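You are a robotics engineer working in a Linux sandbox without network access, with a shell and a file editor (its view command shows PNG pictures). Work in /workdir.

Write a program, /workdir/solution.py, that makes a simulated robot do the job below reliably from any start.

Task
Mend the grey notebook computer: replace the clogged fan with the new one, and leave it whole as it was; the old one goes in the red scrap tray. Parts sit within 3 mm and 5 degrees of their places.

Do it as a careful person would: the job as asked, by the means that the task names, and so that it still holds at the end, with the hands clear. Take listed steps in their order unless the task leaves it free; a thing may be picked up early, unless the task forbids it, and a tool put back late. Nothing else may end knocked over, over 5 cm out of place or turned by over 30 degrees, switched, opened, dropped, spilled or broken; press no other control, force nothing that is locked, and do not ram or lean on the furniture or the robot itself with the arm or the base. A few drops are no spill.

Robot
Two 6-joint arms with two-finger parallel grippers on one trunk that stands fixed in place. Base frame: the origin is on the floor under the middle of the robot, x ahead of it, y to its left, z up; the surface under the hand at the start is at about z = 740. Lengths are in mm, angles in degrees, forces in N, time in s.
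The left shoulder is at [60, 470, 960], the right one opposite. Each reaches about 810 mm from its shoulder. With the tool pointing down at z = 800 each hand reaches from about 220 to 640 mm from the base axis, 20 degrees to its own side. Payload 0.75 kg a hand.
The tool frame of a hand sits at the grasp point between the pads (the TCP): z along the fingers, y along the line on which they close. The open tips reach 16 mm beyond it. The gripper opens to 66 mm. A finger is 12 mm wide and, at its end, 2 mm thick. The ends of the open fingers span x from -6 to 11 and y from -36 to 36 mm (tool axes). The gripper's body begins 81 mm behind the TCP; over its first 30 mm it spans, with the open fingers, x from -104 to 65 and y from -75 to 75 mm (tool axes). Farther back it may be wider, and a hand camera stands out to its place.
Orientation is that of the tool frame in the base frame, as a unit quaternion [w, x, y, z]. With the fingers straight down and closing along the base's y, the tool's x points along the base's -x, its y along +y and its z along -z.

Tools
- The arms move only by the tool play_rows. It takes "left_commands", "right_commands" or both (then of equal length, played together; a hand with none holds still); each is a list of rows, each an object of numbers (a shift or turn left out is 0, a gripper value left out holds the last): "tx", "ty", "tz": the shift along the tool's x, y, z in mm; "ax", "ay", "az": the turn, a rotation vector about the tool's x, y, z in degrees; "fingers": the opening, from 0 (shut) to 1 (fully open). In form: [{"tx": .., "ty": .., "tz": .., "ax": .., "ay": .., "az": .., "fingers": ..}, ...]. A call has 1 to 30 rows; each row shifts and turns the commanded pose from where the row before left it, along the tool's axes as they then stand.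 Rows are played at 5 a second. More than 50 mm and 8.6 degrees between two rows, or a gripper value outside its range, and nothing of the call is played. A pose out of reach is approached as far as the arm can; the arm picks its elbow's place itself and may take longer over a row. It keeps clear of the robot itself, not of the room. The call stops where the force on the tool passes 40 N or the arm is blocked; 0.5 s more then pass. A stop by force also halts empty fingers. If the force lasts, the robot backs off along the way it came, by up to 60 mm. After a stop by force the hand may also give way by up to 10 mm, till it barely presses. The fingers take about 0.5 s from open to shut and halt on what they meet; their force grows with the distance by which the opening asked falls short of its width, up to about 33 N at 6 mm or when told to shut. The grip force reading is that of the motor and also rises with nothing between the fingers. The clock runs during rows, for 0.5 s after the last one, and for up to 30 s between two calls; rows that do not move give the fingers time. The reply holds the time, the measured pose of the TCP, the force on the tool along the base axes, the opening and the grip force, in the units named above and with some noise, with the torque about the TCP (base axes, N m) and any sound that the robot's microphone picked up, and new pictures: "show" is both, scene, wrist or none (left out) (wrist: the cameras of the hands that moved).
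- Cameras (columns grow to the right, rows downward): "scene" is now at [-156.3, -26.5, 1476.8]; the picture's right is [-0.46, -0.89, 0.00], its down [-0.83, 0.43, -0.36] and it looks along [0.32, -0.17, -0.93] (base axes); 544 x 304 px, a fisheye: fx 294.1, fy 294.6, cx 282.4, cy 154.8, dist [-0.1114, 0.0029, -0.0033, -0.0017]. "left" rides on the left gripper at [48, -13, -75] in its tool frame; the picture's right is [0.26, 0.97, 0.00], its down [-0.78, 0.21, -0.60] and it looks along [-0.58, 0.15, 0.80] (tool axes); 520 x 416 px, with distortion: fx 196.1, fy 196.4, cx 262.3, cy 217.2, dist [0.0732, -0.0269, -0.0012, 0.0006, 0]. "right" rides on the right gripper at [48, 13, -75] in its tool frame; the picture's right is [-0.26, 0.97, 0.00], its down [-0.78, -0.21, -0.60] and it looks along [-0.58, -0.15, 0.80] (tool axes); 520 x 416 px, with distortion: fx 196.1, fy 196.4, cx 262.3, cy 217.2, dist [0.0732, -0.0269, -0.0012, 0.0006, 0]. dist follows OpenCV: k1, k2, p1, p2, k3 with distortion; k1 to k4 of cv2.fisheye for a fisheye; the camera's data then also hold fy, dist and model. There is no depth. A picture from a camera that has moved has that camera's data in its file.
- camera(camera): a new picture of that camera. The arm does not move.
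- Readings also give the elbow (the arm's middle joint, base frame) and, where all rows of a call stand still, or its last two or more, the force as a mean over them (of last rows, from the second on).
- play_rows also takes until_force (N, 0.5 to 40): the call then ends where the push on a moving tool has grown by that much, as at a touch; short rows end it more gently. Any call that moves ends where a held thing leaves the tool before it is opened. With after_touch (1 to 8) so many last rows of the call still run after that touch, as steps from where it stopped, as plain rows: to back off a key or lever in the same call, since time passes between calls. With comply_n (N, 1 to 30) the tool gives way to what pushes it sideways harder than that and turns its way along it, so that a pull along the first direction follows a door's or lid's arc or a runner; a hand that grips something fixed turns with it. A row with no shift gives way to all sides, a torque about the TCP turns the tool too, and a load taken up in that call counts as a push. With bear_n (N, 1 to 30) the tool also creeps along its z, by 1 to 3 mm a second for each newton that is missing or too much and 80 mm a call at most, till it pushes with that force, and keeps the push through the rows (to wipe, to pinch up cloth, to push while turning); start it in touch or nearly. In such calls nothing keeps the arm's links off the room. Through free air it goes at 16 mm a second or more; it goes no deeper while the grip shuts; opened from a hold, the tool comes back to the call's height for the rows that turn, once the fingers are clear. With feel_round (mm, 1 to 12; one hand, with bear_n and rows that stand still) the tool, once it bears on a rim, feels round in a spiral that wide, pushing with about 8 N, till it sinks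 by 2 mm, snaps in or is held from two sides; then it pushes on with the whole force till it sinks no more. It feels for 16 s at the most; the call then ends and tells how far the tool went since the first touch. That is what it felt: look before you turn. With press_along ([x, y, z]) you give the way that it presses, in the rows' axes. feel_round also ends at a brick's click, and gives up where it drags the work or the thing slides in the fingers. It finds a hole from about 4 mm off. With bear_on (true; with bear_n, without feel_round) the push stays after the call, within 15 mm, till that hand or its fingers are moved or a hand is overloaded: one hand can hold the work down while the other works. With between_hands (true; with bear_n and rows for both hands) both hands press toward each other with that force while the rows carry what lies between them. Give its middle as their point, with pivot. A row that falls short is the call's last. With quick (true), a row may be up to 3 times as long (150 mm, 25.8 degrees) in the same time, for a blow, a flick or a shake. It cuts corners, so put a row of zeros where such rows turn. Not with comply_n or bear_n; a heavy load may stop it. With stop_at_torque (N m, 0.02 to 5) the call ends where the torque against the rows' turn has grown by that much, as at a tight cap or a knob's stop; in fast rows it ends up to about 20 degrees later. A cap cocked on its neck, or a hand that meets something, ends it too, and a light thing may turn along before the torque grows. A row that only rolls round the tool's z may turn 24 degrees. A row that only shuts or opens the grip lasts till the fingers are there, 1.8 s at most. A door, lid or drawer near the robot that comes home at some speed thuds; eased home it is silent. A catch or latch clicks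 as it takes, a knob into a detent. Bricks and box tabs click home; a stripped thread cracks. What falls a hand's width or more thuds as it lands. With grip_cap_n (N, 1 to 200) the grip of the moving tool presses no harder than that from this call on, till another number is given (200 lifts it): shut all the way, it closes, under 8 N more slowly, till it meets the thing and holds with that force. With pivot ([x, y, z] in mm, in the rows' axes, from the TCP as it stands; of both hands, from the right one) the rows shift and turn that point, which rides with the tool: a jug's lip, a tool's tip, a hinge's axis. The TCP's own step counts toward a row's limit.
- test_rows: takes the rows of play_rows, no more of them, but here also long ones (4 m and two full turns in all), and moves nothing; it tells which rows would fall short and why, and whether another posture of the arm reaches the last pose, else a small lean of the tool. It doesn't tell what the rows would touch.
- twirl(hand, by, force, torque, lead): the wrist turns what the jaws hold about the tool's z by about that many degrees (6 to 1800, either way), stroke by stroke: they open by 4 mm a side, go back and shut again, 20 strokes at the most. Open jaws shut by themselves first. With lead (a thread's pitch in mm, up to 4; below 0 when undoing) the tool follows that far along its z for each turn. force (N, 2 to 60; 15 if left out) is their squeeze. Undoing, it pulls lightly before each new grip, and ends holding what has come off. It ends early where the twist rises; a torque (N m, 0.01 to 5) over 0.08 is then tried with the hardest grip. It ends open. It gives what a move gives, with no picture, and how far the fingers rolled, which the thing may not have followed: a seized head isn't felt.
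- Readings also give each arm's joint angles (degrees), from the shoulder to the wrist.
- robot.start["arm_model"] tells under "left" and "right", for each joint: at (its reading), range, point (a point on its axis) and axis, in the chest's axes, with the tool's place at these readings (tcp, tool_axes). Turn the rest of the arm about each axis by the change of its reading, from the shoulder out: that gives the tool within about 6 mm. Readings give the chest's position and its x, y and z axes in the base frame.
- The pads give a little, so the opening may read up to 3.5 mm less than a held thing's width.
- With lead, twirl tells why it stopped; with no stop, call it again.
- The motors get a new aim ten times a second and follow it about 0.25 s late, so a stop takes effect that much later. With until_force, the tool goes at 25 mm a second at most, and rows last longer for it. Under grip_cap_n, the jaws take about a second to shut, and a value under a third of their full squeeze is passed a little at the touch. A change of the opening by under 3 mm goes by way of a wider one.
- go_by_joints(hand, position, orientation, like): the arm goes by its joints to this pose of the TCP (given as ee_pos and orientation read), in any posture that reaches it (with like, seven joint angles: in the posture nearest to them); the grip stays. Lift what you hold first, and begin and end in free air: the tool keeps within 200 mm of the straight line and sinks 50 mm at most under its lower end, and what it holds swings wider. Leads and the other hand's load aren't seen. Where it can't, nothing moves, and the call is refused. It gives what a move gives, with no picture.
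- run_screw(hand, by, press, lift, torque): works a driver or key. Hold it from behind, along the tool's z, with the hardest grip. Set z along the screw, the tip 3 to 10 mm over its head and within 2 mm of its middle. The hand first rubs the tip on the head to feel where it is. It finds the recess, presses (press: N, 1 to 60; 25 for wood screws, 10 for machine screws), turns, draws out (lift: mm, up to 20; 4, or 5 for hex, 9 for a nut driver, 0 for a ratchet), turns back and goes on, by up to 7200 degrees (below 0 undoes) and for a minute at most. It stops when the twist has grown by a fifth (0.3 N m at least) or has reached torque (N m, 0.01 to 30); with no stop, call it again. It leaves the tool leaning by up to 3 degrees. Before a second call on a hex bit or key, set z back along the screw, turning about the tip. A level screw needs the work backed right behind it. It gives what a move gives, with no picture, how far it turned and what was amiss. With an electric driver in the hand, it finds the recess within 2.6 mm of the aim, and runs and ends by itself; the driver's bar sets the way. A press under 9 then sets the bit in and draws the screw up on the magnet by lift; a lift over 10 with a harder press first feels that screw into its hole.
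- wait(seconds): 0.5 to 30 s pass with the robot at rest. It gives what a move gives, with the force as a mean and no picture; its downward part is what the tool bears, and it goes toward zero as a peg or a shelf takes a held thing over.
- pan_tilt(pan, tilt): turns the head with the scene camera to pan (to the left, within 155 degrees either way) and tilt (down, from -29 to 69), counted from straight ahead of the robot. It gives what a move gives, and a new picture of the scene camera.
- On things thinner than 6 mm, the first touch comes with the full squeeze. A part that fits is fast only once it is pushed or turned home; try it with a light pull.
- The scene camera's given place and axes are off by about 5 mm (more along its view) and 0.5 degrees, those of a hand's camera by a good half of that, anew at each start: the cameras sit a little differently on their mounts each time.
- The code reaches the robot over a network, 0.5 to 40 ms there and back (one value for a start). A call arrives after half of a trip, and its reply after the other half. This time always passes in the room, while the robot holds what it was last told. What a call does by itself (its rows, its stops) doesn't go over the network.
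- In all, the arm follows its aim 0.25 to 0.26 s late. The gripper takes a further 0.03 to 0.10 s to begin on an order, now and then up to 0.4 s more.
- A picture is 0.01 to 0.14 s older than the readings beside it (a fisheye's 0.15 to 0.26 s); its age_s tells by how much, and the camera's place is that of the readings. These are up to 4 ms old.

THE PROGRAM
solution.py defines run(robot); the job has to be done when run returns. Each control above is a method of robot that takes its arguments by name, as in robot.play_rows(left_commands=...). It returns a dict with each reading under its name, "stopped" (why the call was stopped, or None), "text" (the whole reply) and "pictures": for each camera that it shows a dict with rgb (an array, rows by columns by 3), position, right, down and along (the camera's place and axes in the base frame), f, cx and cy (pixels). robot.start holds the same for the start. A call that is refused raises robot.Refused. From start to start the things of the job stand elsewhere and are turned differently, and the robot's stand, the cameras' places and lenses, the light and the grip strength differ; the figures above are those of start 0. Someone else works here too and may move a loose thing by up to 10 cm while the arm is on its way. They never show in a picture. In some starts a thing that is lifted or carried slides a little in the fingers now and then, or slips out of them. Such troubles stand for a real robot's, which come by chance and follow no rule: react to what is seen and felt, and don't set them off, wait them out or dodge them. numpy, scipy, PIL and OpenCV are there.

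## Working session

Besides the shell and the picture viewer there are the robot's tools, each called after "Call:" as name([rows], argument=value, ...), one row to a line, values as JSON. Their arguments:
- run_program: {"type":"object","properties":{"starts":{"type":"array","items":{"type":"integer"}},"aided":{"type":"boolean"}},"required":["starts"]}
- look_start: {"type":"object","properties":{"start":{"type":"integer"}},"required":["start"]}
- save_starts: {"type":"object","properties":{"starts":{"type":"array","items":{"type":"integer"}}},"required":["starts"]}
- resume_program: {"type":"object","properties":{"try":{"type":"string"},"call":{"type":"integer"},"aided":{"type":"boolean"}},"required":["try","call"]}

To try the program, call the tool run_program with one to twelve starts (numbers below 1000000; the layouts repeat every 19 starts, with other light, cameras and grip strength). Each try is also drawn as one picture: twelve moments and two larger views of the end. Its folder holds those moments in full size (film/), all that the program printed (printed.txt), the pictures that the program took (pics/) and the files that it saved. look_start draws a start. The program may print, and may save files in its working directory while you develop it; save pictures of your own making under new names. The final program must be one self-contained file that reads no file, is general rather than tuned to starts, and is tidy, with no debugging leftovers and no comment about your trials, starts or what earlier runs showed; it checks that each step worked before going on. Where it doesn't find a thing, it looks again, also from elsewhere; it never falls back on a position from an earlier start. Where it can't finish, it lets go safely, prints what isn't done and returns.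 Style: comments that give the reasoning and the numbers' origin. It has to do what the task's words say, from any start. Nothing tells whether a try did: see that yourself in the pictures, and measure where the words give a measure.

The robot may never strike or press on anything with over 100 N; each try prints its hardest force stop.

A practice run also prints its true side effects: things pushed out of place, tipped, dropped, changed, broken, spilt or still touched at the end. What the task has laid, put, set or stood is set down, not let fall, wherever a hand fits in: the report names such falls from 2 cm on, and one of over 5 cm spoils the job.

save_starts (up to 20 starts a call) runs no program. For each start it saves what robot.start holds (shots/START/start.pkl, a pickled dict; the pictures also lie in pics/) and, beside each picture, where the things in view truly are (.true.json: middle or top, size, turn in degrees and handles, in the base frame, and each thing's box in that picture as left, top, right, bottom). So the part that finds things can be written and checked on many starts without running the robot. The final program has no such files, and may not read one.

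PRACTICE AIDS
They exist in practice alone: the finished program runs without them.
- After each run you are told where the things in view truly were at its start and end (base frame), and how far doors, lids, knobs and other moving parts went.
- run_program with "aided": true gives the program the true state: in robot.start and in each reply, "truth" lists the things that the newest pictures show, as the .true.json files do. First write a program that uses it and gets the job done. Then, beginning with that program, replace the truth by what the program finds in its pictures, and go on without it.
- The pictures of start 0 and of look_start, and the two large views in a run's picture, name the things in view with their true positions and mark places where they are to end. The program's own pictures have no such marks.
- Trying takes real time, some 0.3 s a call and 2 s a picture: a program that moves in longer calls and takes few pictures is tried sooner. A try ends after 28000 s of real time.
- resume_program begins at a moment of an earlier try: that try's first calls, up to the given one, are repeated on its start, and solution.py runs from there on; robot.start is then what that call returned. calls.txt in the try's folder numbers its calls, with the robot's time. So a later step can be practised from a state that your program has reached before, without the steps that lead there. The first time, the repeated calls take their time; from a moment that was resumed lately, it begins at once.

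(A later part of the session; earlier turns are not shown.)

```bash
cd /workdir; sed -n 1,420p solution.py
```

```text
"""Replace the clogged fan of the grey notebook computer.

The notebook lies upside down. As the leaflet behind it shows, the service hatch and then the blue
clamp pull straight up out of their catches, and the fan lifts off two pins. The clogged fan goes
into the red tray and the new one onto the pins; clamp and hatch are pressed home until they snap.

Pins and rim leave about 1 mm of play, far less than the arms' readings are off. So every thing is
found by fitting a model of its edges to a picture, and each picture of a hand's camera that shows
the notebook also corrects that arm's readings. Parts are carried low and felt down into place.

A grip is checked by the fingers' opening, a catch by its sound, and a part that has been put down
by a further picture. When a check fails, as after a slip or when someone has moved a thing, the
hands are emptied, the thing is sought again and the step begins anew.
"""
from itertools import product

import cv2
import numpy as np
from scipy.ndimage import distance_transform_edt, maximum_filter
from scipy.optimize import least_squares
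from scipy.spatial.transform import Rotation


# ------------------------------------------------------------------ poses
# A pose is a 4 x 4 matrix; lengths are in mm and angles in degrees throughout.

def shift(x=0.0, y=0.0, z=0.0):
    pose = np.eye(4)
    pose[:3, 3] = x, y, z
    return pose


def turn(x=0.0, y=0.0, z=0.0):
    """The turn by a rotation vector."""
    pose = np.eye(4)
    pose[:3, :3] = cv2.Rodrigues(np.radians([x, y, z]))[0]
    return pose


def step(six):
    """The pose that is three shifts and a rotation vector away."""
    return shift(*six[:3]) @ turn(*six[3:])


def six_of(pose):
    """The inverse of step."""
    return np.r_[pose[:3, 3], Rotation.from_matrix(pose[:3, :3]).as_rotvec(degrees=True)]


def inv(pose):
    back = np.eye(4)
    back[:3, :3] = pose[:3, :3].T
    back[:3, 3] = -pose[:3, :3].T @ pose[:3, 3]
    return back


def apply(pose, points):
    return np.asarray(points, float) @ pose[:3, :3].T + pose[:3, 3]


def yaw_of(pose):
    return np.degrees(np.arctan2(pose[1, 0], pose[0, 0]))


def tilt_of(pose):
    return np.degrees(np.arccos(np.clip(pose[2, 2], -1, 1)))


def flat(x, y, z, yaw=0.0):
    """The pose of a thing that lies level."""
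    return shift(x, y, z) @ turn(z=yaw)


def length(vector):
    return float(np.linalg.norm(vector))


# ------------------------------------------------------------------ pictures

class View:
    """One picture: its lens, the pose of its camera, and the planes edges are sought in."""

    def __init__(self, picture):
        self.lens = picture
        self.pose = shift(*picture['position'])
        axes = np.column_stack([picture['right'], picture['down'], picture['along']])
        self.pose[:3, :3] = Rotation.from_matrix(axes).as_matrix()
        rgb = cv2.GaussianBlur(picture['rgb'].astype(np.float32), (0, 0), 0.6)
        r, g, b = cv2.split(rgb)
        self.grey = (r + g + b) / 3
        # Colour differences, so that neither a shadow nor the lamp's strength counts as an edge.
        # Red is capped, so that the shading within the tray does not either. Tan is the colour of
        # dust: redder than mat and notebook, but far less so than the tray.
        red = r - (g + b) / 2
        self.planes = [self.grey, g - (r + b) / 2, b - r, np.minimum(red, 0.3 * self.grey.mean()),
                       np.minimum(red, 0.6 * self.grey - red)]
        # Contrast is judged against the brightness round about; the 12 levels keep the grain of
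        # dark places from counting.
        self.level = cv2.GaussianBlur(self.grey, (0, 0), 4) + 12
        self.free = np.ones(self.grey.shape, np.uint8)

    def pixels(self, points):
        """Where points, given in the camera's frame, show; far outside if they do not."""
        lens = self.lens
        depth = np.maximum(points[..., 2], 1e-3)
        x, y = points[..., 0] / depth, points[..., 1] / depth
        r2 = x * x + y * y
        if lens['model'] == 'fisheye':
            r = np.sqrt(r2) + 1e-9
            angle = np.arctan(r)
            gain = angle * np.polyval(np.r_[lens['dist'][::-1], 1.0], angle * angle) / r
            x, y, valid = x * gain, y * gain, angle < 1.2
        else:
            k1, k2, p1, p2, k3 = lens['dist']
            gain = 1 + r2 * (k1 + r2 * (k2 + r2 * k3))
            x, y = (x * gain + 2 * p1 * x * y + p2 * (r2 + 2 * x * x),
                    y * gain + 2 * p2 * x * y + p1 * (r2 + 2 * y * y))
            valid = r2 < 2.8  # farther out the lens polynomial folds back into the picture
        at = np.stack([lens['f'] * x + lens['cx'], lens['fy'] * y + lens['cy']], -1)
        return np.where(valid[..., None], at, -999.0)

    def cover(self, pose, solids, margin=3):
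        """A copy of self.free without what these convex solids, at this pose, hide."""
        hidden = np.zeros_like(self.free)
        for corners in solids:
            points = apply(pose, corners)
            rays = points[:, :2] / np.maximum(points[:, 2:], 1.0)
            hull = cv2.convexHull(rays.astype(np.float32))[:, 0]
            # The lens bends straight sides, so they are drawn in short pieces.
            ring = np.concatenate([np.linspace(a, b, 12) for a, b in zip(hull, np.roll(hull, -1, 0))])
            radius = np.linalg.norm(ring, axis=1, keepdims=True)
            rim = self.pixels(np.c_[ring / np.maximum(1, radius / 1.6), np.ones(len(ring))])
            rim += ring * self.lens['f'] * np.maximum(0, 1 - 1.6 / radius)
            cv2.fillPoly(hidden, [np.round(rim).astype(np.int32)], 1)
        hidden = cv2.dilate(hidden, np.ones((2 * margin + 1,) * 2, np.uint8))
        return self.free & (1 - hidden)


def sample(plane, at):
    """A plane's values at these pixels; 0 outside the picture."""
    flat_at = at.reshape(-1, 2).astype(np.float32)
    rows = -(-len(flat_at) // 1024)  # cv2.remap takes no side longer than 32767
    grid = np.resize(flat_at, (rows, 1024, 2))
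    values = cv2.remap(plane, grid[..., 0], grid[..., 1], cv2.INTER_LINEAR)
    return values.ravel()[:len(flat_at)].reshape(at.shape[:-1])


# ------------------------------------------------------------------ shapes

GREY, GREEN, BLUE, RED, TAN = range(5)  # the planes of a View
DARK_LINE = 0  # an edge's sense is else +1 or -1: the plane rises or falls outward


class Shape:
    """Short pieces of the edges that a thing shows, in the thing's own frame."""

    def __init__(self):
        self.table = np.zeros((0, 12))

    def path(self, points, sense, plane=GREY, every=4.0, drop=0.0, ends=0.5, outward=None):
        """Add a polyline whose outer side is on its right, seen from above.

        drop is the height of the wall under it: where that wall faces the camera, its foot is the
        outline. With a drop of nan the edge is left out there.
        """
        points = np.asarray(points, float)
        run = np.r_[0, np.cumsum(np.linalg.norm(np.diff(points, axis=0), axis=1))]
        count = max(1, int(round(run[-1] / every)))
        for s in (np.arange(count) + ends) / (count - 1 + 2 * ends) * run[-1]:
            k = min(np.searchsorted(run, s, 'right'), len(run) - 1)
            along = (points[k] - points[k - 1]) / (run[k] - run[k - 1])
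            out = np.cross(along, [0, 0, 1.0]) if outward is None else np.array(outward, float)
            row = np.r_[points[k - 1] + along * (s - run[k - 1]), along, out / length(out),
                        sense, plane, drop]
            self.table = np.vstack([self.table, row])
        return self

    def box(self, x0, x1, y0, y1, z, sense, **how):
        corners = [(x0, y0, z), (x1, y0, z), (x1, y1, z), (x0, y1, z), (x0, y0, z)]
        for side in zip(corners, corners[1:]):
            self.path(side, sense, ends=0.8, **how)
        return self

    def arc(self, x, y, z, radius, sense, start=0, end=360, **how):
        angles = np.radians(np.linspace(start, end, 91))
        return self.path(np.c_[x + radius * np.cos(angles), y + radius * np.sin(angles),
                               np.full(91, z)], sense, **how)

    def dot(self, x, y, z):
        """A dark spot: it is a dark line whichever way it is crossed."""
        for dx, dy in ((1, 0), (0, 1), (0.7, 0.7), (0.7, -0.7)):
            self.path([(x - dx, y - dy, z), (x + dx, y + dy, z)], DARK_LINE)
        return self

    def slot(self, x0, x1, y, z):
        """A vent slot along x: a dark line and its two ends."""
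        self.path([(x0 + 2, y, z), (x1 - 2, y, z)], DARK_LINE, every=10)
        self.path([(x1, y - 0.5, z), (x1, y + 0.5, z)], 1)
        return self.path([(x0, y + 0.5, z), (x0, y - 0.5, z)], 1)

    def plus(self, other, pose=np.eye(4)):
        moved = other.table.copy()
        moved[:, :3] = apply(pose, moved[:, :3])
        moved[:, 3:6] = moved[:, 3:6] @ pose[:3, :3].T
        moved[:, 6:9] = moved[:, 6:9] @ pose[:3, :3].T
        both = Shape()
        both.table = np.vstack([self.table, moved])
        return both

    def seen(self, view, pose, free):
        """The pieces in sight at this pose (thing to camera): points, pixels, outward normals in
        the picture, senses and planes."""
        rows = self.table
        points = rows[:, :3].copy()
        facing = np.sum((inv(pose)[:3, 3] - points) * rows[:, 6:9], 1) > 0
        points[:, 2] -= np.where(facing, np.nan_to_num(rows[:, 11]), 0)
        at, ahead, out = (view.pixels(apply(pose, points + offset))
                          for offset in (0, 0.1 * rows[:, 3:6], 0.1 * rows[:, 6:9]))
        normal = (ahead - at)[:, ::-1] * [1, -1]
        normal /= np.linalg.norm(normal, axis=1, keepdims=True) + 1e-12
        normal *= np.sign(np.sum(normal * (out - at), 1))[:, None]
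        height, width = free.shape
        keep = (at > 4).all(1) & (at < [width - 5, height - 5]).all(1)
        keep &= ~(facing & np.isnan(rows[:, 11]))
        keep[keep] = free[at[keep, 1].astype(int), at[keep, 0].astype(int)] > 0
        return points[keep], at[keep], normal[keep], rows[keep, 9], rows[keep, 10]


def find_edges(view, at, normal, sense, plane, reach):
    """For each piece, how many pixels outward the picture has its edge, and whether it has one."""
    offsets = np.arange(-reach - 2, reach + 2.01, 0.5)
    across = at[:, None] + offsets[None, :, None] * normal[:, None]
    along = (normal[:, ::-1] * [1, -1])[:, None]
    profile = np.zeros(across.shape[:2])
    for k in np.unique(plane):
        these = plane == k
        profile[these] = sum(sample(view.planes[int(k)], across[these] + side * along[these])
                             for side in (-1, 0, 1)) / 3
    profile /= sample(view.level, at)[:, None]
    rise = (profile[:, 5:-1] - profile[:, 1:-5]) * sense[:, None]
    dip = (profile[:, 6:] + profile[:, :-6]) / 2 - profile[:, 3:-3]
    response = np.where((sense == DARK_LINE)[:, None], 2 * dip, rise)
    before, here, after = response[:, :-2], response[:, 1:-1], response[:, 2:]
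    offsets = offsets[4:-4]
    # Of the peaks take the strongest, but prefer near ones: vent slots all look alike.
    merit = np.sqrt(np.maximum(here, 0)) * (1 - 0.6 * np.abs(offsets) / reach)
    merit = np.where((here >= before) & (here > after), merit, 0)
    pick = np.arange(len(at)), merit.argmax(1)
    bend = np.minimum(before[pick] - 2 * here[pick] + after[pick], -1e-9)
    fine = np.clip(0.25 * (before[pick] - after[pick]) / bend, -0.25, 0.25)
    # 3 % of contrast is above the grain and below the faintest seam.
    return offsets[pick[1]] + fine, (merit[pick] > 0) & (here[pick] > 0.03)


class Fit:
    """Fitted parameters, how many pieces were in sight, and the share of them found on their place.

    On the thing itself the share is 0.9 or more, unless shadow or glare take some edges away. On a
    busy ground up to half of the pieces meet an edge by chance. All limits on it lie in between.
    """

    def __init__(self, values, count, share):
        self.values, self.count, self.share = values, count, share
        self.merit = count * share ** 3


def refine(view, shape, pose_of, spread, free, start=np.zeros(6), reaches=(5, 3, 2, 2)):
    """Fit pose_of(d), the thing in the camera's frame, to the edges; spread is the prior on d."""
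    d = np.array(start, float)
    prior = np.diag(1 / np.square(spread))
    for reach in reaches:
        points, at, normal, sense, plane = shape.seen(view, pose_of(d), free)
        if len(points) < 12:
            return Fit(d, len(points), 0.0)
        offset, found = find_edges(view, at, normal, sense, plane, reach)
        goal = np.sum(at * normal, 1) + offset

        def miss(six):
            return goal - np.sum(view.pixels(apply(pose_of(six), points)) * normal, 1)

        error = miss(d)
        slope = np.column_stack([(error - miss(d + 0.01 * e)) / 0.01 for e in np.eye(6)])
        for _ in range(4):
            # Cauchy weights. Neighbouring pieces err alike, so each counts as a whole pixel unsure.
            weight = found / (1 + (error / (0.3 * reach)) ** 2)
            d += np.linalg.solve(slope.T @ (slope * weight[:, None]) + prior,
                                 slope.T @ (weight * error) - prior @ d)
            error = miss(d)
    return Fit(d, len(points), float(np.mean(found & (np.abs(error) < 1.2))))


def search(view, shape, pose_of, spread, free, guesses):
    """Like refine, for a pose that may be several pixels off: it starts from the likeliest guesses."""
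    starts = [np.zeros(6), *likeliest(view, shape, pose_of, guesses, free, 5)]
    return max((refine(view, shape, pose_of, spread, free, d, (8, 5, 3, 2, 2)) for d in starts),
               key=lambda fit: fit.merit)


def likeliest(view, shape, pose_of, guesses, free, count):
    """Of many guesses, those few that lay the shape's light-dark edges best on the picture's."""
    points, _, normal, sense, plane = shape.seen(view, pose_of(np.zeros(6)), free)
    usable = np.flatnonzero(sense != DARK_LINE)
    usable = usable[::1 + len(usable) // 200]
    at = view.pixels(np.array([apply(pose_of(d), points[usable]) for d in guesses]))
    score = np.zeros(len(guesses))
    for k in np.unique(plane[usable]):
        these = plane[usable] == k
        smooth = cv2.GaussianBlur(view.planes[int(k)], (0, 0), 3)
        outward = normal[usable][these] * sense[usable][these, None]
        rise = sum(sample(np.gradient(smooth, axis=1 - axis) * free / view.level, at[:, these])
                   * outward[:, axis] for axis in (0, 1))
        score += np.tanh(rise / 0.02).sum(1)  # one strong edge must not outvote many fair ones
    picks = []
    for _ in range(count):
        picks.append(np.argmax(score))
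        apart = np.abs(np.sum((at - at[picks[-1]]) * normal[usable], -1)).mean(1)
        score[apart < 2.5] = -np.inf  # within so few pixels they would all end in the same fit
    return guesses[picks]


def scan(view, shape, free, middle, radius, count):
    """The likeliest poses, at any yaw, of a thing that lies level within radius of middle.

    The picture is redrawn as a plan of the plane at the thing's mean height, and the directions
    of its edges are matched with the shape's.
    """
    rows = shape.table[shape.table[:, 9] != DARK_LINE]
    half = np.linalg.norm(rows[:, :2], axis=1).max()
    cell = max(2.0, half / 50)
    size = int(half / cell) + 2
    axis = span(cell * (size + radius // cell), cell)
    height = np.mean(rows[:, 2] - np.nan_to_num(rows[:, 11]) / 4)
    at = view.pixels(apply(inv(view.pose), grid(axis, axis, [height]) + middle))
    at = at.reshape(len(axis), len(axis), 2)
    shown = cv2.erode(sample(free, at), np.ones((3, 3), np.uint8))
    directions = {}
    for k in np.unique(rows[:, 10]):
        plan = cv2.GaussianBlur(sample(view.planes[int(k)], at), (0, 0), 1.0)
        rise = np.array(np.gradient(plan)) / (sample(view.level, at) + 1)
        directions[k] = (rise * shown / np.sqrt(np.sum(rise ** 2, 0) + 0.03 ** 2)).astype(np.float32)
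    yaws = np.arange(0, 360, np.degrees(2 * cell / half))  # steps that move the rim by two cells
    scores = np.zeros((len(yaws),) + shown.shape, np.float32)
    for score, yaw in zip(scores, yaws):
        cells = np.round(apply(turn(z=yaw), rows[:, :3])[:, :2] / cell).astype(int) + size
        outward = apply(turn(z=yaw), rows[:, 6:9]) * rows[:, 9:10]
        for k, maps in directions.items():
            for side in (0, 1):
                kernel = np.zeros((2 * size + 1,) * 2, np.float32)
                np.add.at(kernel, tuple(cells.T), outward[:, side] * (rows[:, 10] == k))
                score += cv2.filter2D(maps[side], -1, kernel, borderType=cv2.BORDER_CONSTANT)
    scores = scores[:, size:-size, size:-size]
    peak = (scores == maximum_filter(scores, 7, mode=('wrap', 'nearest', 'nearest'))) & (scores > 0)
    best = np.argwhere(peak)[np.argsort(-scores[peak])[:count]]
    return [shift(*middle) @ flat(axis[i + size], axis[j + size], 0, yaws[k]) for k, i, j in best]


def grid(*axes):
    return np.stack(np.meshgrid(*axes, indexing='ij'), -1).reshape(-1, len(axes)).astype(float)


def span(half, every):
    return np.arange(-half, half + every / 2, every)


# ------------------------------------------------------------------ the arms' build
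# The lengths are those between the axes in robot.start['arm_model']. sign is +1 for the left arm.

SHOULDER = np.array([60.0, 470.0, 960.0])
CRANK, UPPER_ARM, FOREARM, HAND = 60.0, 300.0, 300.0, 199.75
DOWN = turn(y=180)  # fingers straight down, closing along y, the camera on the robot's side


def tool_pose(sign, q):
    return (shift(*SHOULDER * [1, sign, 1]) @ turn(z=-sign * q[0]) @ turn(y=q[1])
            @ shift(CRANK, 0, UPPER_ARM) @ turn(y=q[2]) @ shift(z=FOREARM)
            @ turn(z=-sign * q[3]) @ turn(y=q[4]) @ shift(z=HAND) @ turn(z=-sign * q[5]))


def wrist_of(sign, pose):
    """From the shoulder to the wrist, with the tool at this pose."""
    return apply(pose, [0, 0, -HAND]) - SHOULDER * [1, sign, 1]


def joints_for(sign, pose):
    """The inverse of tool_pose, with the elbow up; a pose too far off gives the stretched arm."""
    wrist = wrist_of(sign, pose)
    upper = np.hypot(CRANK, UPPER_ARM)
    bend = np.arccos(np.clip((wrist @ wrist - upper ** 2 - FOREARM ** 2) / (2 * upper * FOREARM), -1, 1))
    lean = (np.arctan2(length(wrist[:2]), wrist[2])
            - np.arctan2(FOREARM * np.sin(bend), upper + FOREARM * np.cos(bend)))
    pan, lean, bend, crank = np.degrees([np.arctan2(wrist[1], wrist[0]), lean, bend,
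                                         np.arctan2(CRANK, UPPER_ARM)])
    rest = inv(turn(z=pan) @ turn(y=lean + bend)) @ pose
    twist, pitch, roll = Rotation.from_matrix(rest[:3, :3]).as_euler('ZYZ', degrees=True)
    return np.array([-sign * pan, lean - crank, bend + crank, -sign * twist, pitch, -sign * roll])


# ------------------------------------------------------------------ the things
# Sizes were measured in the hand cameras' pictures. The notebook's frame sits in the middle of
# its upturned underside, a part's frame in the middle of the face that it lies on.

TABLE, TOP = 740.0, 778.0  # heights of the bench and of the notebook's underside
BAY = shift(35, -75, 0)    # the middle of the hatch's opening
TIP = np.array([4.0, 0.0, 16.0])  # between the fingers' ends, in the tool's frame


def notebook_shape():
    shape = Shape()
    for a, b in (((122, -160), (122, 160)), ((107, 175), (-107, 175)),
                 ((-122, 160), (-122, -160)), ((-107, -175), (107, -175))):
        shape.path([(*a, -1), (*b, -1)], 1, GREEN, every=10, drop=np.nan)
    for x, y in ((106.3, 160.2), (106.3, -161.5), (-108.2, 160.2), (-108.2, -161.5),
                 (-10.7, 15.3), (-10.0, 159.9)):
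        shape.dot(x, y, 0)  # screws
    for y in 21.2 + 6.01 * np.arange(22):
        shape.slot(67.2, 99.1, y, 0)
    shape.box(-22.3, 6.2, 47.6, 123.2, 0, -1, every=5)                # label
    shape.box(-106.1, -36.0, -109.1, 109.1, 0, DARK_LINE, every=5)    # battery
    shape.box(-100.0, -90.5, 118.4, 158.1, 2.9, 1, drop=2.9)          # three feet
    shape.box(-100.0, -90.5, -158.1, -118.4, 2.9, 1, drop=2.9)
```

Call:
run_program(starts=[100,101,102,103,104,105,106,107,108,109,110,111], aided=false)

```text
start 100: the program ran to its end; ended at 451 s after 298 calls; force stops 0; side effects: none; picture: runs/032_start100/film.png
truly, at the start (base frame, mm): new fan middle [238.0, -133.0, 745.0], turned -148.0 degrees; service hatch middle [375.0, 100.0, 782.0], turned -90.0 degrees; red scrap tray top [410.0, -250.0, 744.0], turned -90.0 degrees; red scrap tray middle [410.0, -250.0, 754.0], turned -90.0 degrees; grey notebook computer middle [340.0, 175.0, 764.0], turned -90.0 degrees; leaflet middle [677.0, 58.0, 873.0], turned -86.0 degrees
truly, at the end (base frame, mm): service hatch middle [375.0, 100.0, 782.0], turned -90.0 degrees; clogged fan middle [411.0, -251.0, 749.0], turned -90.0 degrees; red scrap tray top [410.0, -250.0, 744.0], turned -90.0 degrees; red scrap tray middle [410.0, -250.0, 754.0], turned -90.0 degrees; blue test mainboard middle [430.0, -730.0, 765.0], turned -90.0 degrees; grey notebook computer middle [340.0, 175.0, 764.0], turned -90.0 degrees
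Done.

start 101: the program ran to its end; ended at 418 s after 282 calls; force stops 0; side effects: none; picture: runs/032_start101/film.png
truly, at the start (base frame, mm): new fan middle [257.0, -189.0, 745.0], turned 36.0 degrees; service hatch middle [375.0, 0.0, 782.0], turned -90.0 degrees; red scrap tray top [410.0, -350.0, 744.0], turned -90.0 degrees; grey notebook computer middle [340.0, 75.0, 764.0], turned -90.0 degrees; leaflet middle [613.0, 46.0, 873.0], turned -80.0 degrees; red scrap tray middle [410.0, -350.0, 754.0], turned -90.0 degrees
truly, at the end (base frame, mm): service hatch middle [375.0, 0.0, 782.0], turned -90.0 degrees; clogged fan middle [411.0, -350.0, 749.0], turned -90.0 degrees; red scrap tray top [410.0, -350.0, 744.0], turned -90.0 degrees; red scrap tray middle [410.0, -350.0, 754.0], turned -90.0 degrees; blue test mainboard middle [430.0, -830.0, 765.0], turned -90.0 degrees; grey notebook computer middle [340.0, 75.0, 764.0], turned -90.0 degrees
Again: the fan clamp is not where it was
Done.

start 102: the program ran to its end; ended at 466 s after 306 calls; force stops 0; side effects: none; picture: runs/032_start102/film.png
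truly, at the start (base frame, mm): new fan middle [375.0, -108.0, 745.0], turned 153.0 degrees; service hatch middle [375.0, 100.0, 782.0], turned -90.0 degrees; red scrap tray top [410.0, -250.0, 744.0], turned -90.0 degrees; grey notebook computer middle [340.0, 175.0, 764.0], turned -90.0 degrees; red scrap tray middle [410.0, -250.0, 754.0], turned -90.0 degrees; leaflet middle [648.0, 157.0, 873.0], turned -98.0 degrees
truly, at the end (base frame, mm): service hatch middle [375.0, 100.0, 782.0], turned -90.0 degrees; clogged fan middle [410.0, -250.0, 749.0], turned -90.0 degrees; red scrap tray top [410.0, -250.0, 744.0], turned -90.0 degrees; red scrap tray middle [410.0, -250.0, 754.0], turned -90.0 degrees; blue test mainboard middle [430.0, -730.0, 765.0], turned -90.0 degrees; grey notebook computer middle [340.0, 175.0, 764.0], turned -90.0 degrees; leaflet middle [648.0, 157.0, 873.0], turned -98.0 degrees
Again: the service hatch is not where it was
Done.

start 103: the program ran to its end; ended at 388 s after 259 calls; force stops 0; side effects: none; picture: runs/032_start103/film.png
truly, at the start (base frame, mm): new fan middle [457.0, -210.0, 745.0], turned -45.0 degrees; service hatch middle [375.0, 0.0, 782.0], turned -90.0 degrees; red scrap tray top [410.0, -350.0, 744.0], turned -90.0 degrees; grey notebook computer middle [340.0, 75.0, 764.0], turned -90.0 degrees; red scrap tray middle [410.0, -350.0, 754.0], turned -90.0 degrees; leaflet middle [611.0, 110.0, 873.0], turned -86.0 degrees
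truly, at the end (base frame, mm): service hatch middle [375.0, 0.0, 782.0], turned -90.0 degrees; clogged fan middle [413.0, -349.0, 749.0], turned -90.0 degrees; red scrap tray top [410.0, -350.0, 744.0], turned -90.0 degrees; red scrap tray middle [410.0, -350.0, 754.0], turned -90.0 degrees; blue test mainboard middle [430.0, -830.0, 765.0], turned -90.0 degrees; grey notebook computer middle [340.0, 75.0, 764.0], turned -90.0 degrees
Done.

start 104: the program ran to its end; ended at 443 s after 290 calls; force stops 0; side effects: none; picture: runs/032_start104/film.png
truly, at the start (base frame, mm): new fan middle [440.0, -62.0, 745.0], turned 12.0 degrees; service hatch middle [375.0, 150.0, 782.0], turned -90.0 degrees; red scrap tray top [410.0, -200.0, 744.0], turned -90.0 degrees; grey notebook computer middle [340.0, 225.0, 764.0], turned -90.0 degrees; leaflet middle [662.0, 131.0, 873.0], turned -100.0 degrees; red scrap tray middle [410.0, -200.0, 754.0], turned -90.0 degrees
truly, at the end (base frame, mm): service hatch middle [375.0, 150.0, 782.0], turned -90.0 degrees; clogged fan middle [411.0, -201.0, 749.0], turned -90.0 degrees; red scrap tray top [410.0, -200.0, 744.0], turned -90.0 degrees; blue test mainboard middle [430.0, -680.0, 765.0], turned -90.0 degrees; grey notebook computer middle [340.0, 225.0, 764.0], turned -90.0 degrees; red scrap tray middle [410.0, -200.0, 754.0], turned -90.0 degrees
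Done.

start 105: the program ran to its end; ended at 432 s after 292 calls; force stops 0; side effects: none; picture: runs/032_start105/film.png
truly, at the start (base frame, mm): new fan middle [445.0, -37.0, 745.0], turned -28.0 degrees; service hatch middle [375.0, 150.0, 782.0], turned -90.0 degrees; red scrap tray top [410.0, -200.0, 744.0], turned -90.0 degrees; grey notebook computer middle [340.0, 225.0, 764.0], turned -90.0 degrees; red scrap tray middle [410.0, -200.0, 754.0], turned -90.0 degrees; leaflet middle [654.0, 108.0, 873.0], turned -85.0 degrees
truly, at the end (base frame, mm): service hatch middle [375.0, 150.0, 782.0], turned -90.0 degrees; clogged fan middle [411.0, -199.0, 749.0], turned -90.0 degrees; red scrap tray top [410.0, -200.0, 744.0], turned -90.0 degrees; blue test mainboard middle [430.0, -680.0, 765.0], turned -90.0 degrees; grey notebook computer middle [340.0, 225.0, 764.0], turned -90.0 degrees; red scrap tray middle [410.0, -200.0, 754.0], turned -90.0 degrees
Done.

start 106: the program ran to its end; ended at 446 s after 297 calls; force stops 0; side effects: none; picture: runs/032_start106/film.png
truly, at the start (base frame, mm): new fan middle [480.0, -38.0, 745.0], turned -162.0 degrees; service hatch middle [425.0, 150.0, 782.0], turned -90.0 degrees; red scrap tray top [460.0, -200.0, 744.0], turned -90.0 degrees; grey notebook computer middle [390.0, 225.0, 764.0], turned -90.0 degrees; red scrap tray middle [460.0, -200.0, 754.0], turned -90.0 degrees; leaflet middle [717.0, 188.0, 873.0], turned -94.0 degrees
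truly, at the end (base frame, mm): service hatch middle [425.0, 150.0, 782.0], turned -90.0 degrees; clogged fan middle [461.0, -201.0, 749.0], turned -90.0 degrees; red scrap tray top [460.0, -200.0, 744.0], turned -90.0 degrees; grey notebook computer middle [390.0, 225.0, 764.0], turned -90.0 degrees; blue test mainboard middle [480.0, -680.0, 765.0], turned -90.0 degrees; red scrap tray middle [460.0, -200.0, 754.0], turned -90.0 degrees
Done.

start 107: the program ran to its end; ended at 425 s after 292 calls; force stops 0; side effects: none; picture: runs/032_start107/film.png
truly, at the start (base frame, mm): new fan middle [336.0, -156.0, 745.0], turned -77.0 degrees; service hatch middle [425.0, 50.0, 782.0], turned -90.0 degrees; red scrap tray top [460.0, -300.0, 744.0], turned -90.0 degrees; grey notebook computer middle [390.0, 125.0, 764.0], turned -90.0 degrees; red scrap tray middle [460.0, -300.0, 754.0], turned -90.0 degrees
truly, at the end (base frame, mm): service hatch middle [425.0, 50.0, 782.0], turned -90.0 degrees; clogged fan middle [459.0, -303.0, 749.0], turned -90.0 degrees; red scrap tray top [460.0, -300.0, 744.0], turned -90.0 degrees; red scrap tray middle [460.0, -300.0, 754.0], turned -90.0 degrees; blue test mainboard middle [480.0, -780.0, 765.0], turned -90.0 degrees; grey notebook computer middle [390.0, 125.0, 764.0], turned -90.0 degrees
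Done.

start 108: the program ran to its end; ended at 491 s after 316 calls; force stops 0; side effects: none; picture: runs/032_start108/film.png
truly, at the start (base frame, mm): new fan middle [468.0, -79.0, 745.0], turned -5.0 degrees; service hatch middle [375.0, 100.0, 782.0], turned -90.0 degrees; red scrap tray top [410.0, -250.0, 744.0], turned -90.0 degrees; grey notebook computer middle [340.0, 175.0, 764.0], turned -90.0 degrees; red scrap tray middle [410.0, -250.0, 754.0], turned -90.0 degrees; leaflet middle [679.0, 121.0, 873.0], turned -103.0 degrees
truly, at the end (base frame, mm): service hatch middle [375.0, 100.0, 782.0], turned -90.0 degrees; clogged fan middle [413.0, -249.0, 749.0], turned -90.0 degrees; red scrap tray top [410.0, -250.0, 744.0], turned -90.0 degrees; red scrap tray middle [410.0, -250.0, 754.0], turned -90.0 degrees; blue test mainboard middle [430.0, -730.0, 765.0], turned -90.0 degrees; grey notebook computer middle [340.0, 175.0, 764.0], turned -90.0 degrees
Again: the new fan is not where it was
Done.

start 109: the program ran to its end; ended at 446 s after 299 calls; force stops 0; side effects: none; picture: runs/032_start109/film.png
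truly, at the start (base frame, mm): new fan middle [303.0, -75.0, 745.0], turned 14.0 degrees; service hatch middle [375.0, 100.0, 782.0], turned -90.0 degrees; red scrap tray top [410.0, -250.0, 744.0], turned -90.0 degrees; grey notebook computer middle [340.0, 175.0, 764.0], turned -90.0 degrees; red scrap tray middle [410.0, -250.0, 754.0], turned -90.0 degrees; leaflet middle [660.0, 26.0, 873.0], turned -109.0 degrees
truly, at the end (base frame, mm): service hatch middle [375.0, 100.0, 782.0], turned -90.0 degrees; clogged fan middle [411.0, -249.0, 749.0], turned -90.0 degrees; red scrap tray top [410.0, -250.0, 744.0], turned -90.0 degrees; red scrap tray middle [410.0, -250.0, 754.0], turned -90.0 degrees; blue test mainboard middle [430.0, -730.0, 765.0], turned -90.0 degrees; grey notebook computer middle [340.0, 175.0, 764.0], turned -90.0 degrees
Done.

start 110: the program ran to its end; ended at 494 s after 309 calls; force stops 0; side effects: none; picture: runs/032_start110/film.png
truly, at the start (base frame, mm): new fan middle [514.0, -136.0, 745.0], turned 58.0 degrees; service hatch middle [475.0, 50.0, 782.0], turned -90.0 degrees; red scrap tray top [510.0, -300.0, 744.0], turned -90.0 degrees; grey notebook computer middle [440.0, 125.0, 764.0], turned -90.0 degrees; red scrap tray middle [510.0, -300.0, 754.0], turned -90.0 degrees
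truly, at the end (base frame, mm): service hatch middle [475.0, 50.0, 782.0], turned -90.0 degrees; clogged fan middle [512.0, -300.0, 749.0], turned -90.0 degrees; red scrap tray top [510.0, -300.0, 744.0], turned -90.0 degrees; red scrap tray middle [510.0, -300.0, 754.0], turned -90.0 degrees; grey notebook computer middle [440.0, 125.0, 764.0], turned -90.0 degrees; blue test mainboard middle [530.0, -780.0, 765.0], turned -90.0 degrees
Done.

start 111: the program ran to its end; ended at 427 s after 290 calls; force stops 0; side effects: none; picture: runs/032_start111/film.png
truly, at the start (base frame, mm): new fan middle [532.0, -18.0, 745.0], turned 78.0 degrees; service hatch middle [425.0, 150.0, 782.0], turned -90.0 degrees; red scrap tray top [460.0, -200.0, 744.0], turned -90.0 degrees; grey notebook computer middle [390.0, 225.0, 764.0], turned -90.0 degrees; leaflet middle [748.0, 226.0, 873.0], turned -85.0 degrees; red scrap tray middle [460.0, -200.0, 754.0], turned -90.0 degrees
truly, at the end (base frame, mm): service hatch middle [425.0, 150.0, 782.0], turned -90.0 degrees; clogged fan middle [461.0, -200.0, 749.0], turned -90.0 degrees; red scrap tray top [460.0, -200.0, 744.0], turned -90.0 degrees; grey notebook computer middle [390.0, 225.0, 764.0], turned -90.0 degrees; blue test mainboard middle [480.0, -680.0, 765.0], turned -90.0 degrees; red scrap tray middle [460.0, -200.0, 754.0], turned -90.0 degrees
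Done.
```

```bash
cd /workdir; ls runs/032_start100 runs/032_start100/pics runs/032_start100/film; head -30 runs/032_start100/calls.txt | cut -c1-220; for s in $(seq 100 111); do echo "== $s: $(cat runs/032_start$s/printed.txt | tr '\n' '|')"; done
```

```text
runs/032_start100:
calls.txt
film
film.png
pics
printed.txt
solution.py

runs/032_start100/film:
00_0s.png
01_24s.png
02_68s.png
03_92s.png
04_118s.png
05_144s.png
06_172s.png
07_203s.png
08_247s.png
09_311s.png
10_365s.png
11_451s.png

runs/032_start100/pics:
000_left.json
000_left.png
000_right.json
000_right.png
000_scene.json
000_scene.png
003_scene.json
003_scene.png
005_scene.json
005_scene.png
008_right.json
008_right.png
011_right.json
011_right.png
015_left.json
015_left.png
018_left.json
018_left.png
023_left.json
023_left.png
025_left.json
025_left.png
037_left.json
037_left.png
053_left.json
053_left.png
061_left.json
061_left.png
063_left.json
063_left.png
074_left.json
074_left.png
088_left.json
088_left.png
092_scene.json
092_scene.png
099_left.json
099_left.png
101_left.json
101_left.png
112_left.json
112_left.png
129_left.json
129_left.png
136_right.json
136_right.png
138_right.json
138_right.png
149_right.json
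149_right.png
166_right.json
166_right.png
169_scene.json
169_scene.png
177_right.json
177_right.png
179_right.json
179_right.png
194_right.json
194_right.png
209_right.json
209_right.png
218_left.json
218_left.png
220_left.json
220_left.png
230_left.json
230_left.png
233_left.json
233_left.png
255_left.json
255_left.png
261_left.json
261_left.png
263_left.json
263_left.png
275_left.json
275_left.png
277_left.json
277_left.png
288_left.json
288_left.png
295_left.json
295_left.png
297_left.json
297_left.png
308_left.json
308_left.png
310_left.json
310_left.png
324_left.json
324_left.png
330_right.json
330_right.png
331_right.json
331_right.png
1 2.2 s go_by_joints
2 4.0 s go_by_joints
3 5.2 s pan_tilt
4 7.7 s wait
5 7.8 s camera
6 16.8 s play_rows
7 16.9 s camera
8 24.2 s play_rows
9 24.2 s camera
10 29.3 s play_rows
11 31.9 s play_rows
12 31.9 s camera
13 38.1 s play_rows
14 38.1 s camera
15 68.2 s test_rows
16 68.2 s test_rows
17 69.8 s play_rows
18 69.8 s camera
19 72.5 s play_rows
20 72.5 s camera
21 74.7 s play_rows
22 75.6 s play_rows
23 76.6 s play_rows
24 77.5 s play_rows
25 79.1 s play_rows
26 80.6 s play_rows
27 81.6 s play_rows
28 86.2 s play_rows
29 86.2 s camera
30 88.0 s play_rows
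== 100: Done.|
== 101: Again: the fan clamp is not where it was|Done.|
== 102: Again: the service hatch is not where it was|Done.|
== 103: Done.|
== 104: Done.|
== 105: Done.|
== 106: Done.|
== 107: Done.|
== 108: Again: the new fan is not where it was|Done.|
== 109: Done.|
== 110: Done.|
== 111: Done.|
```

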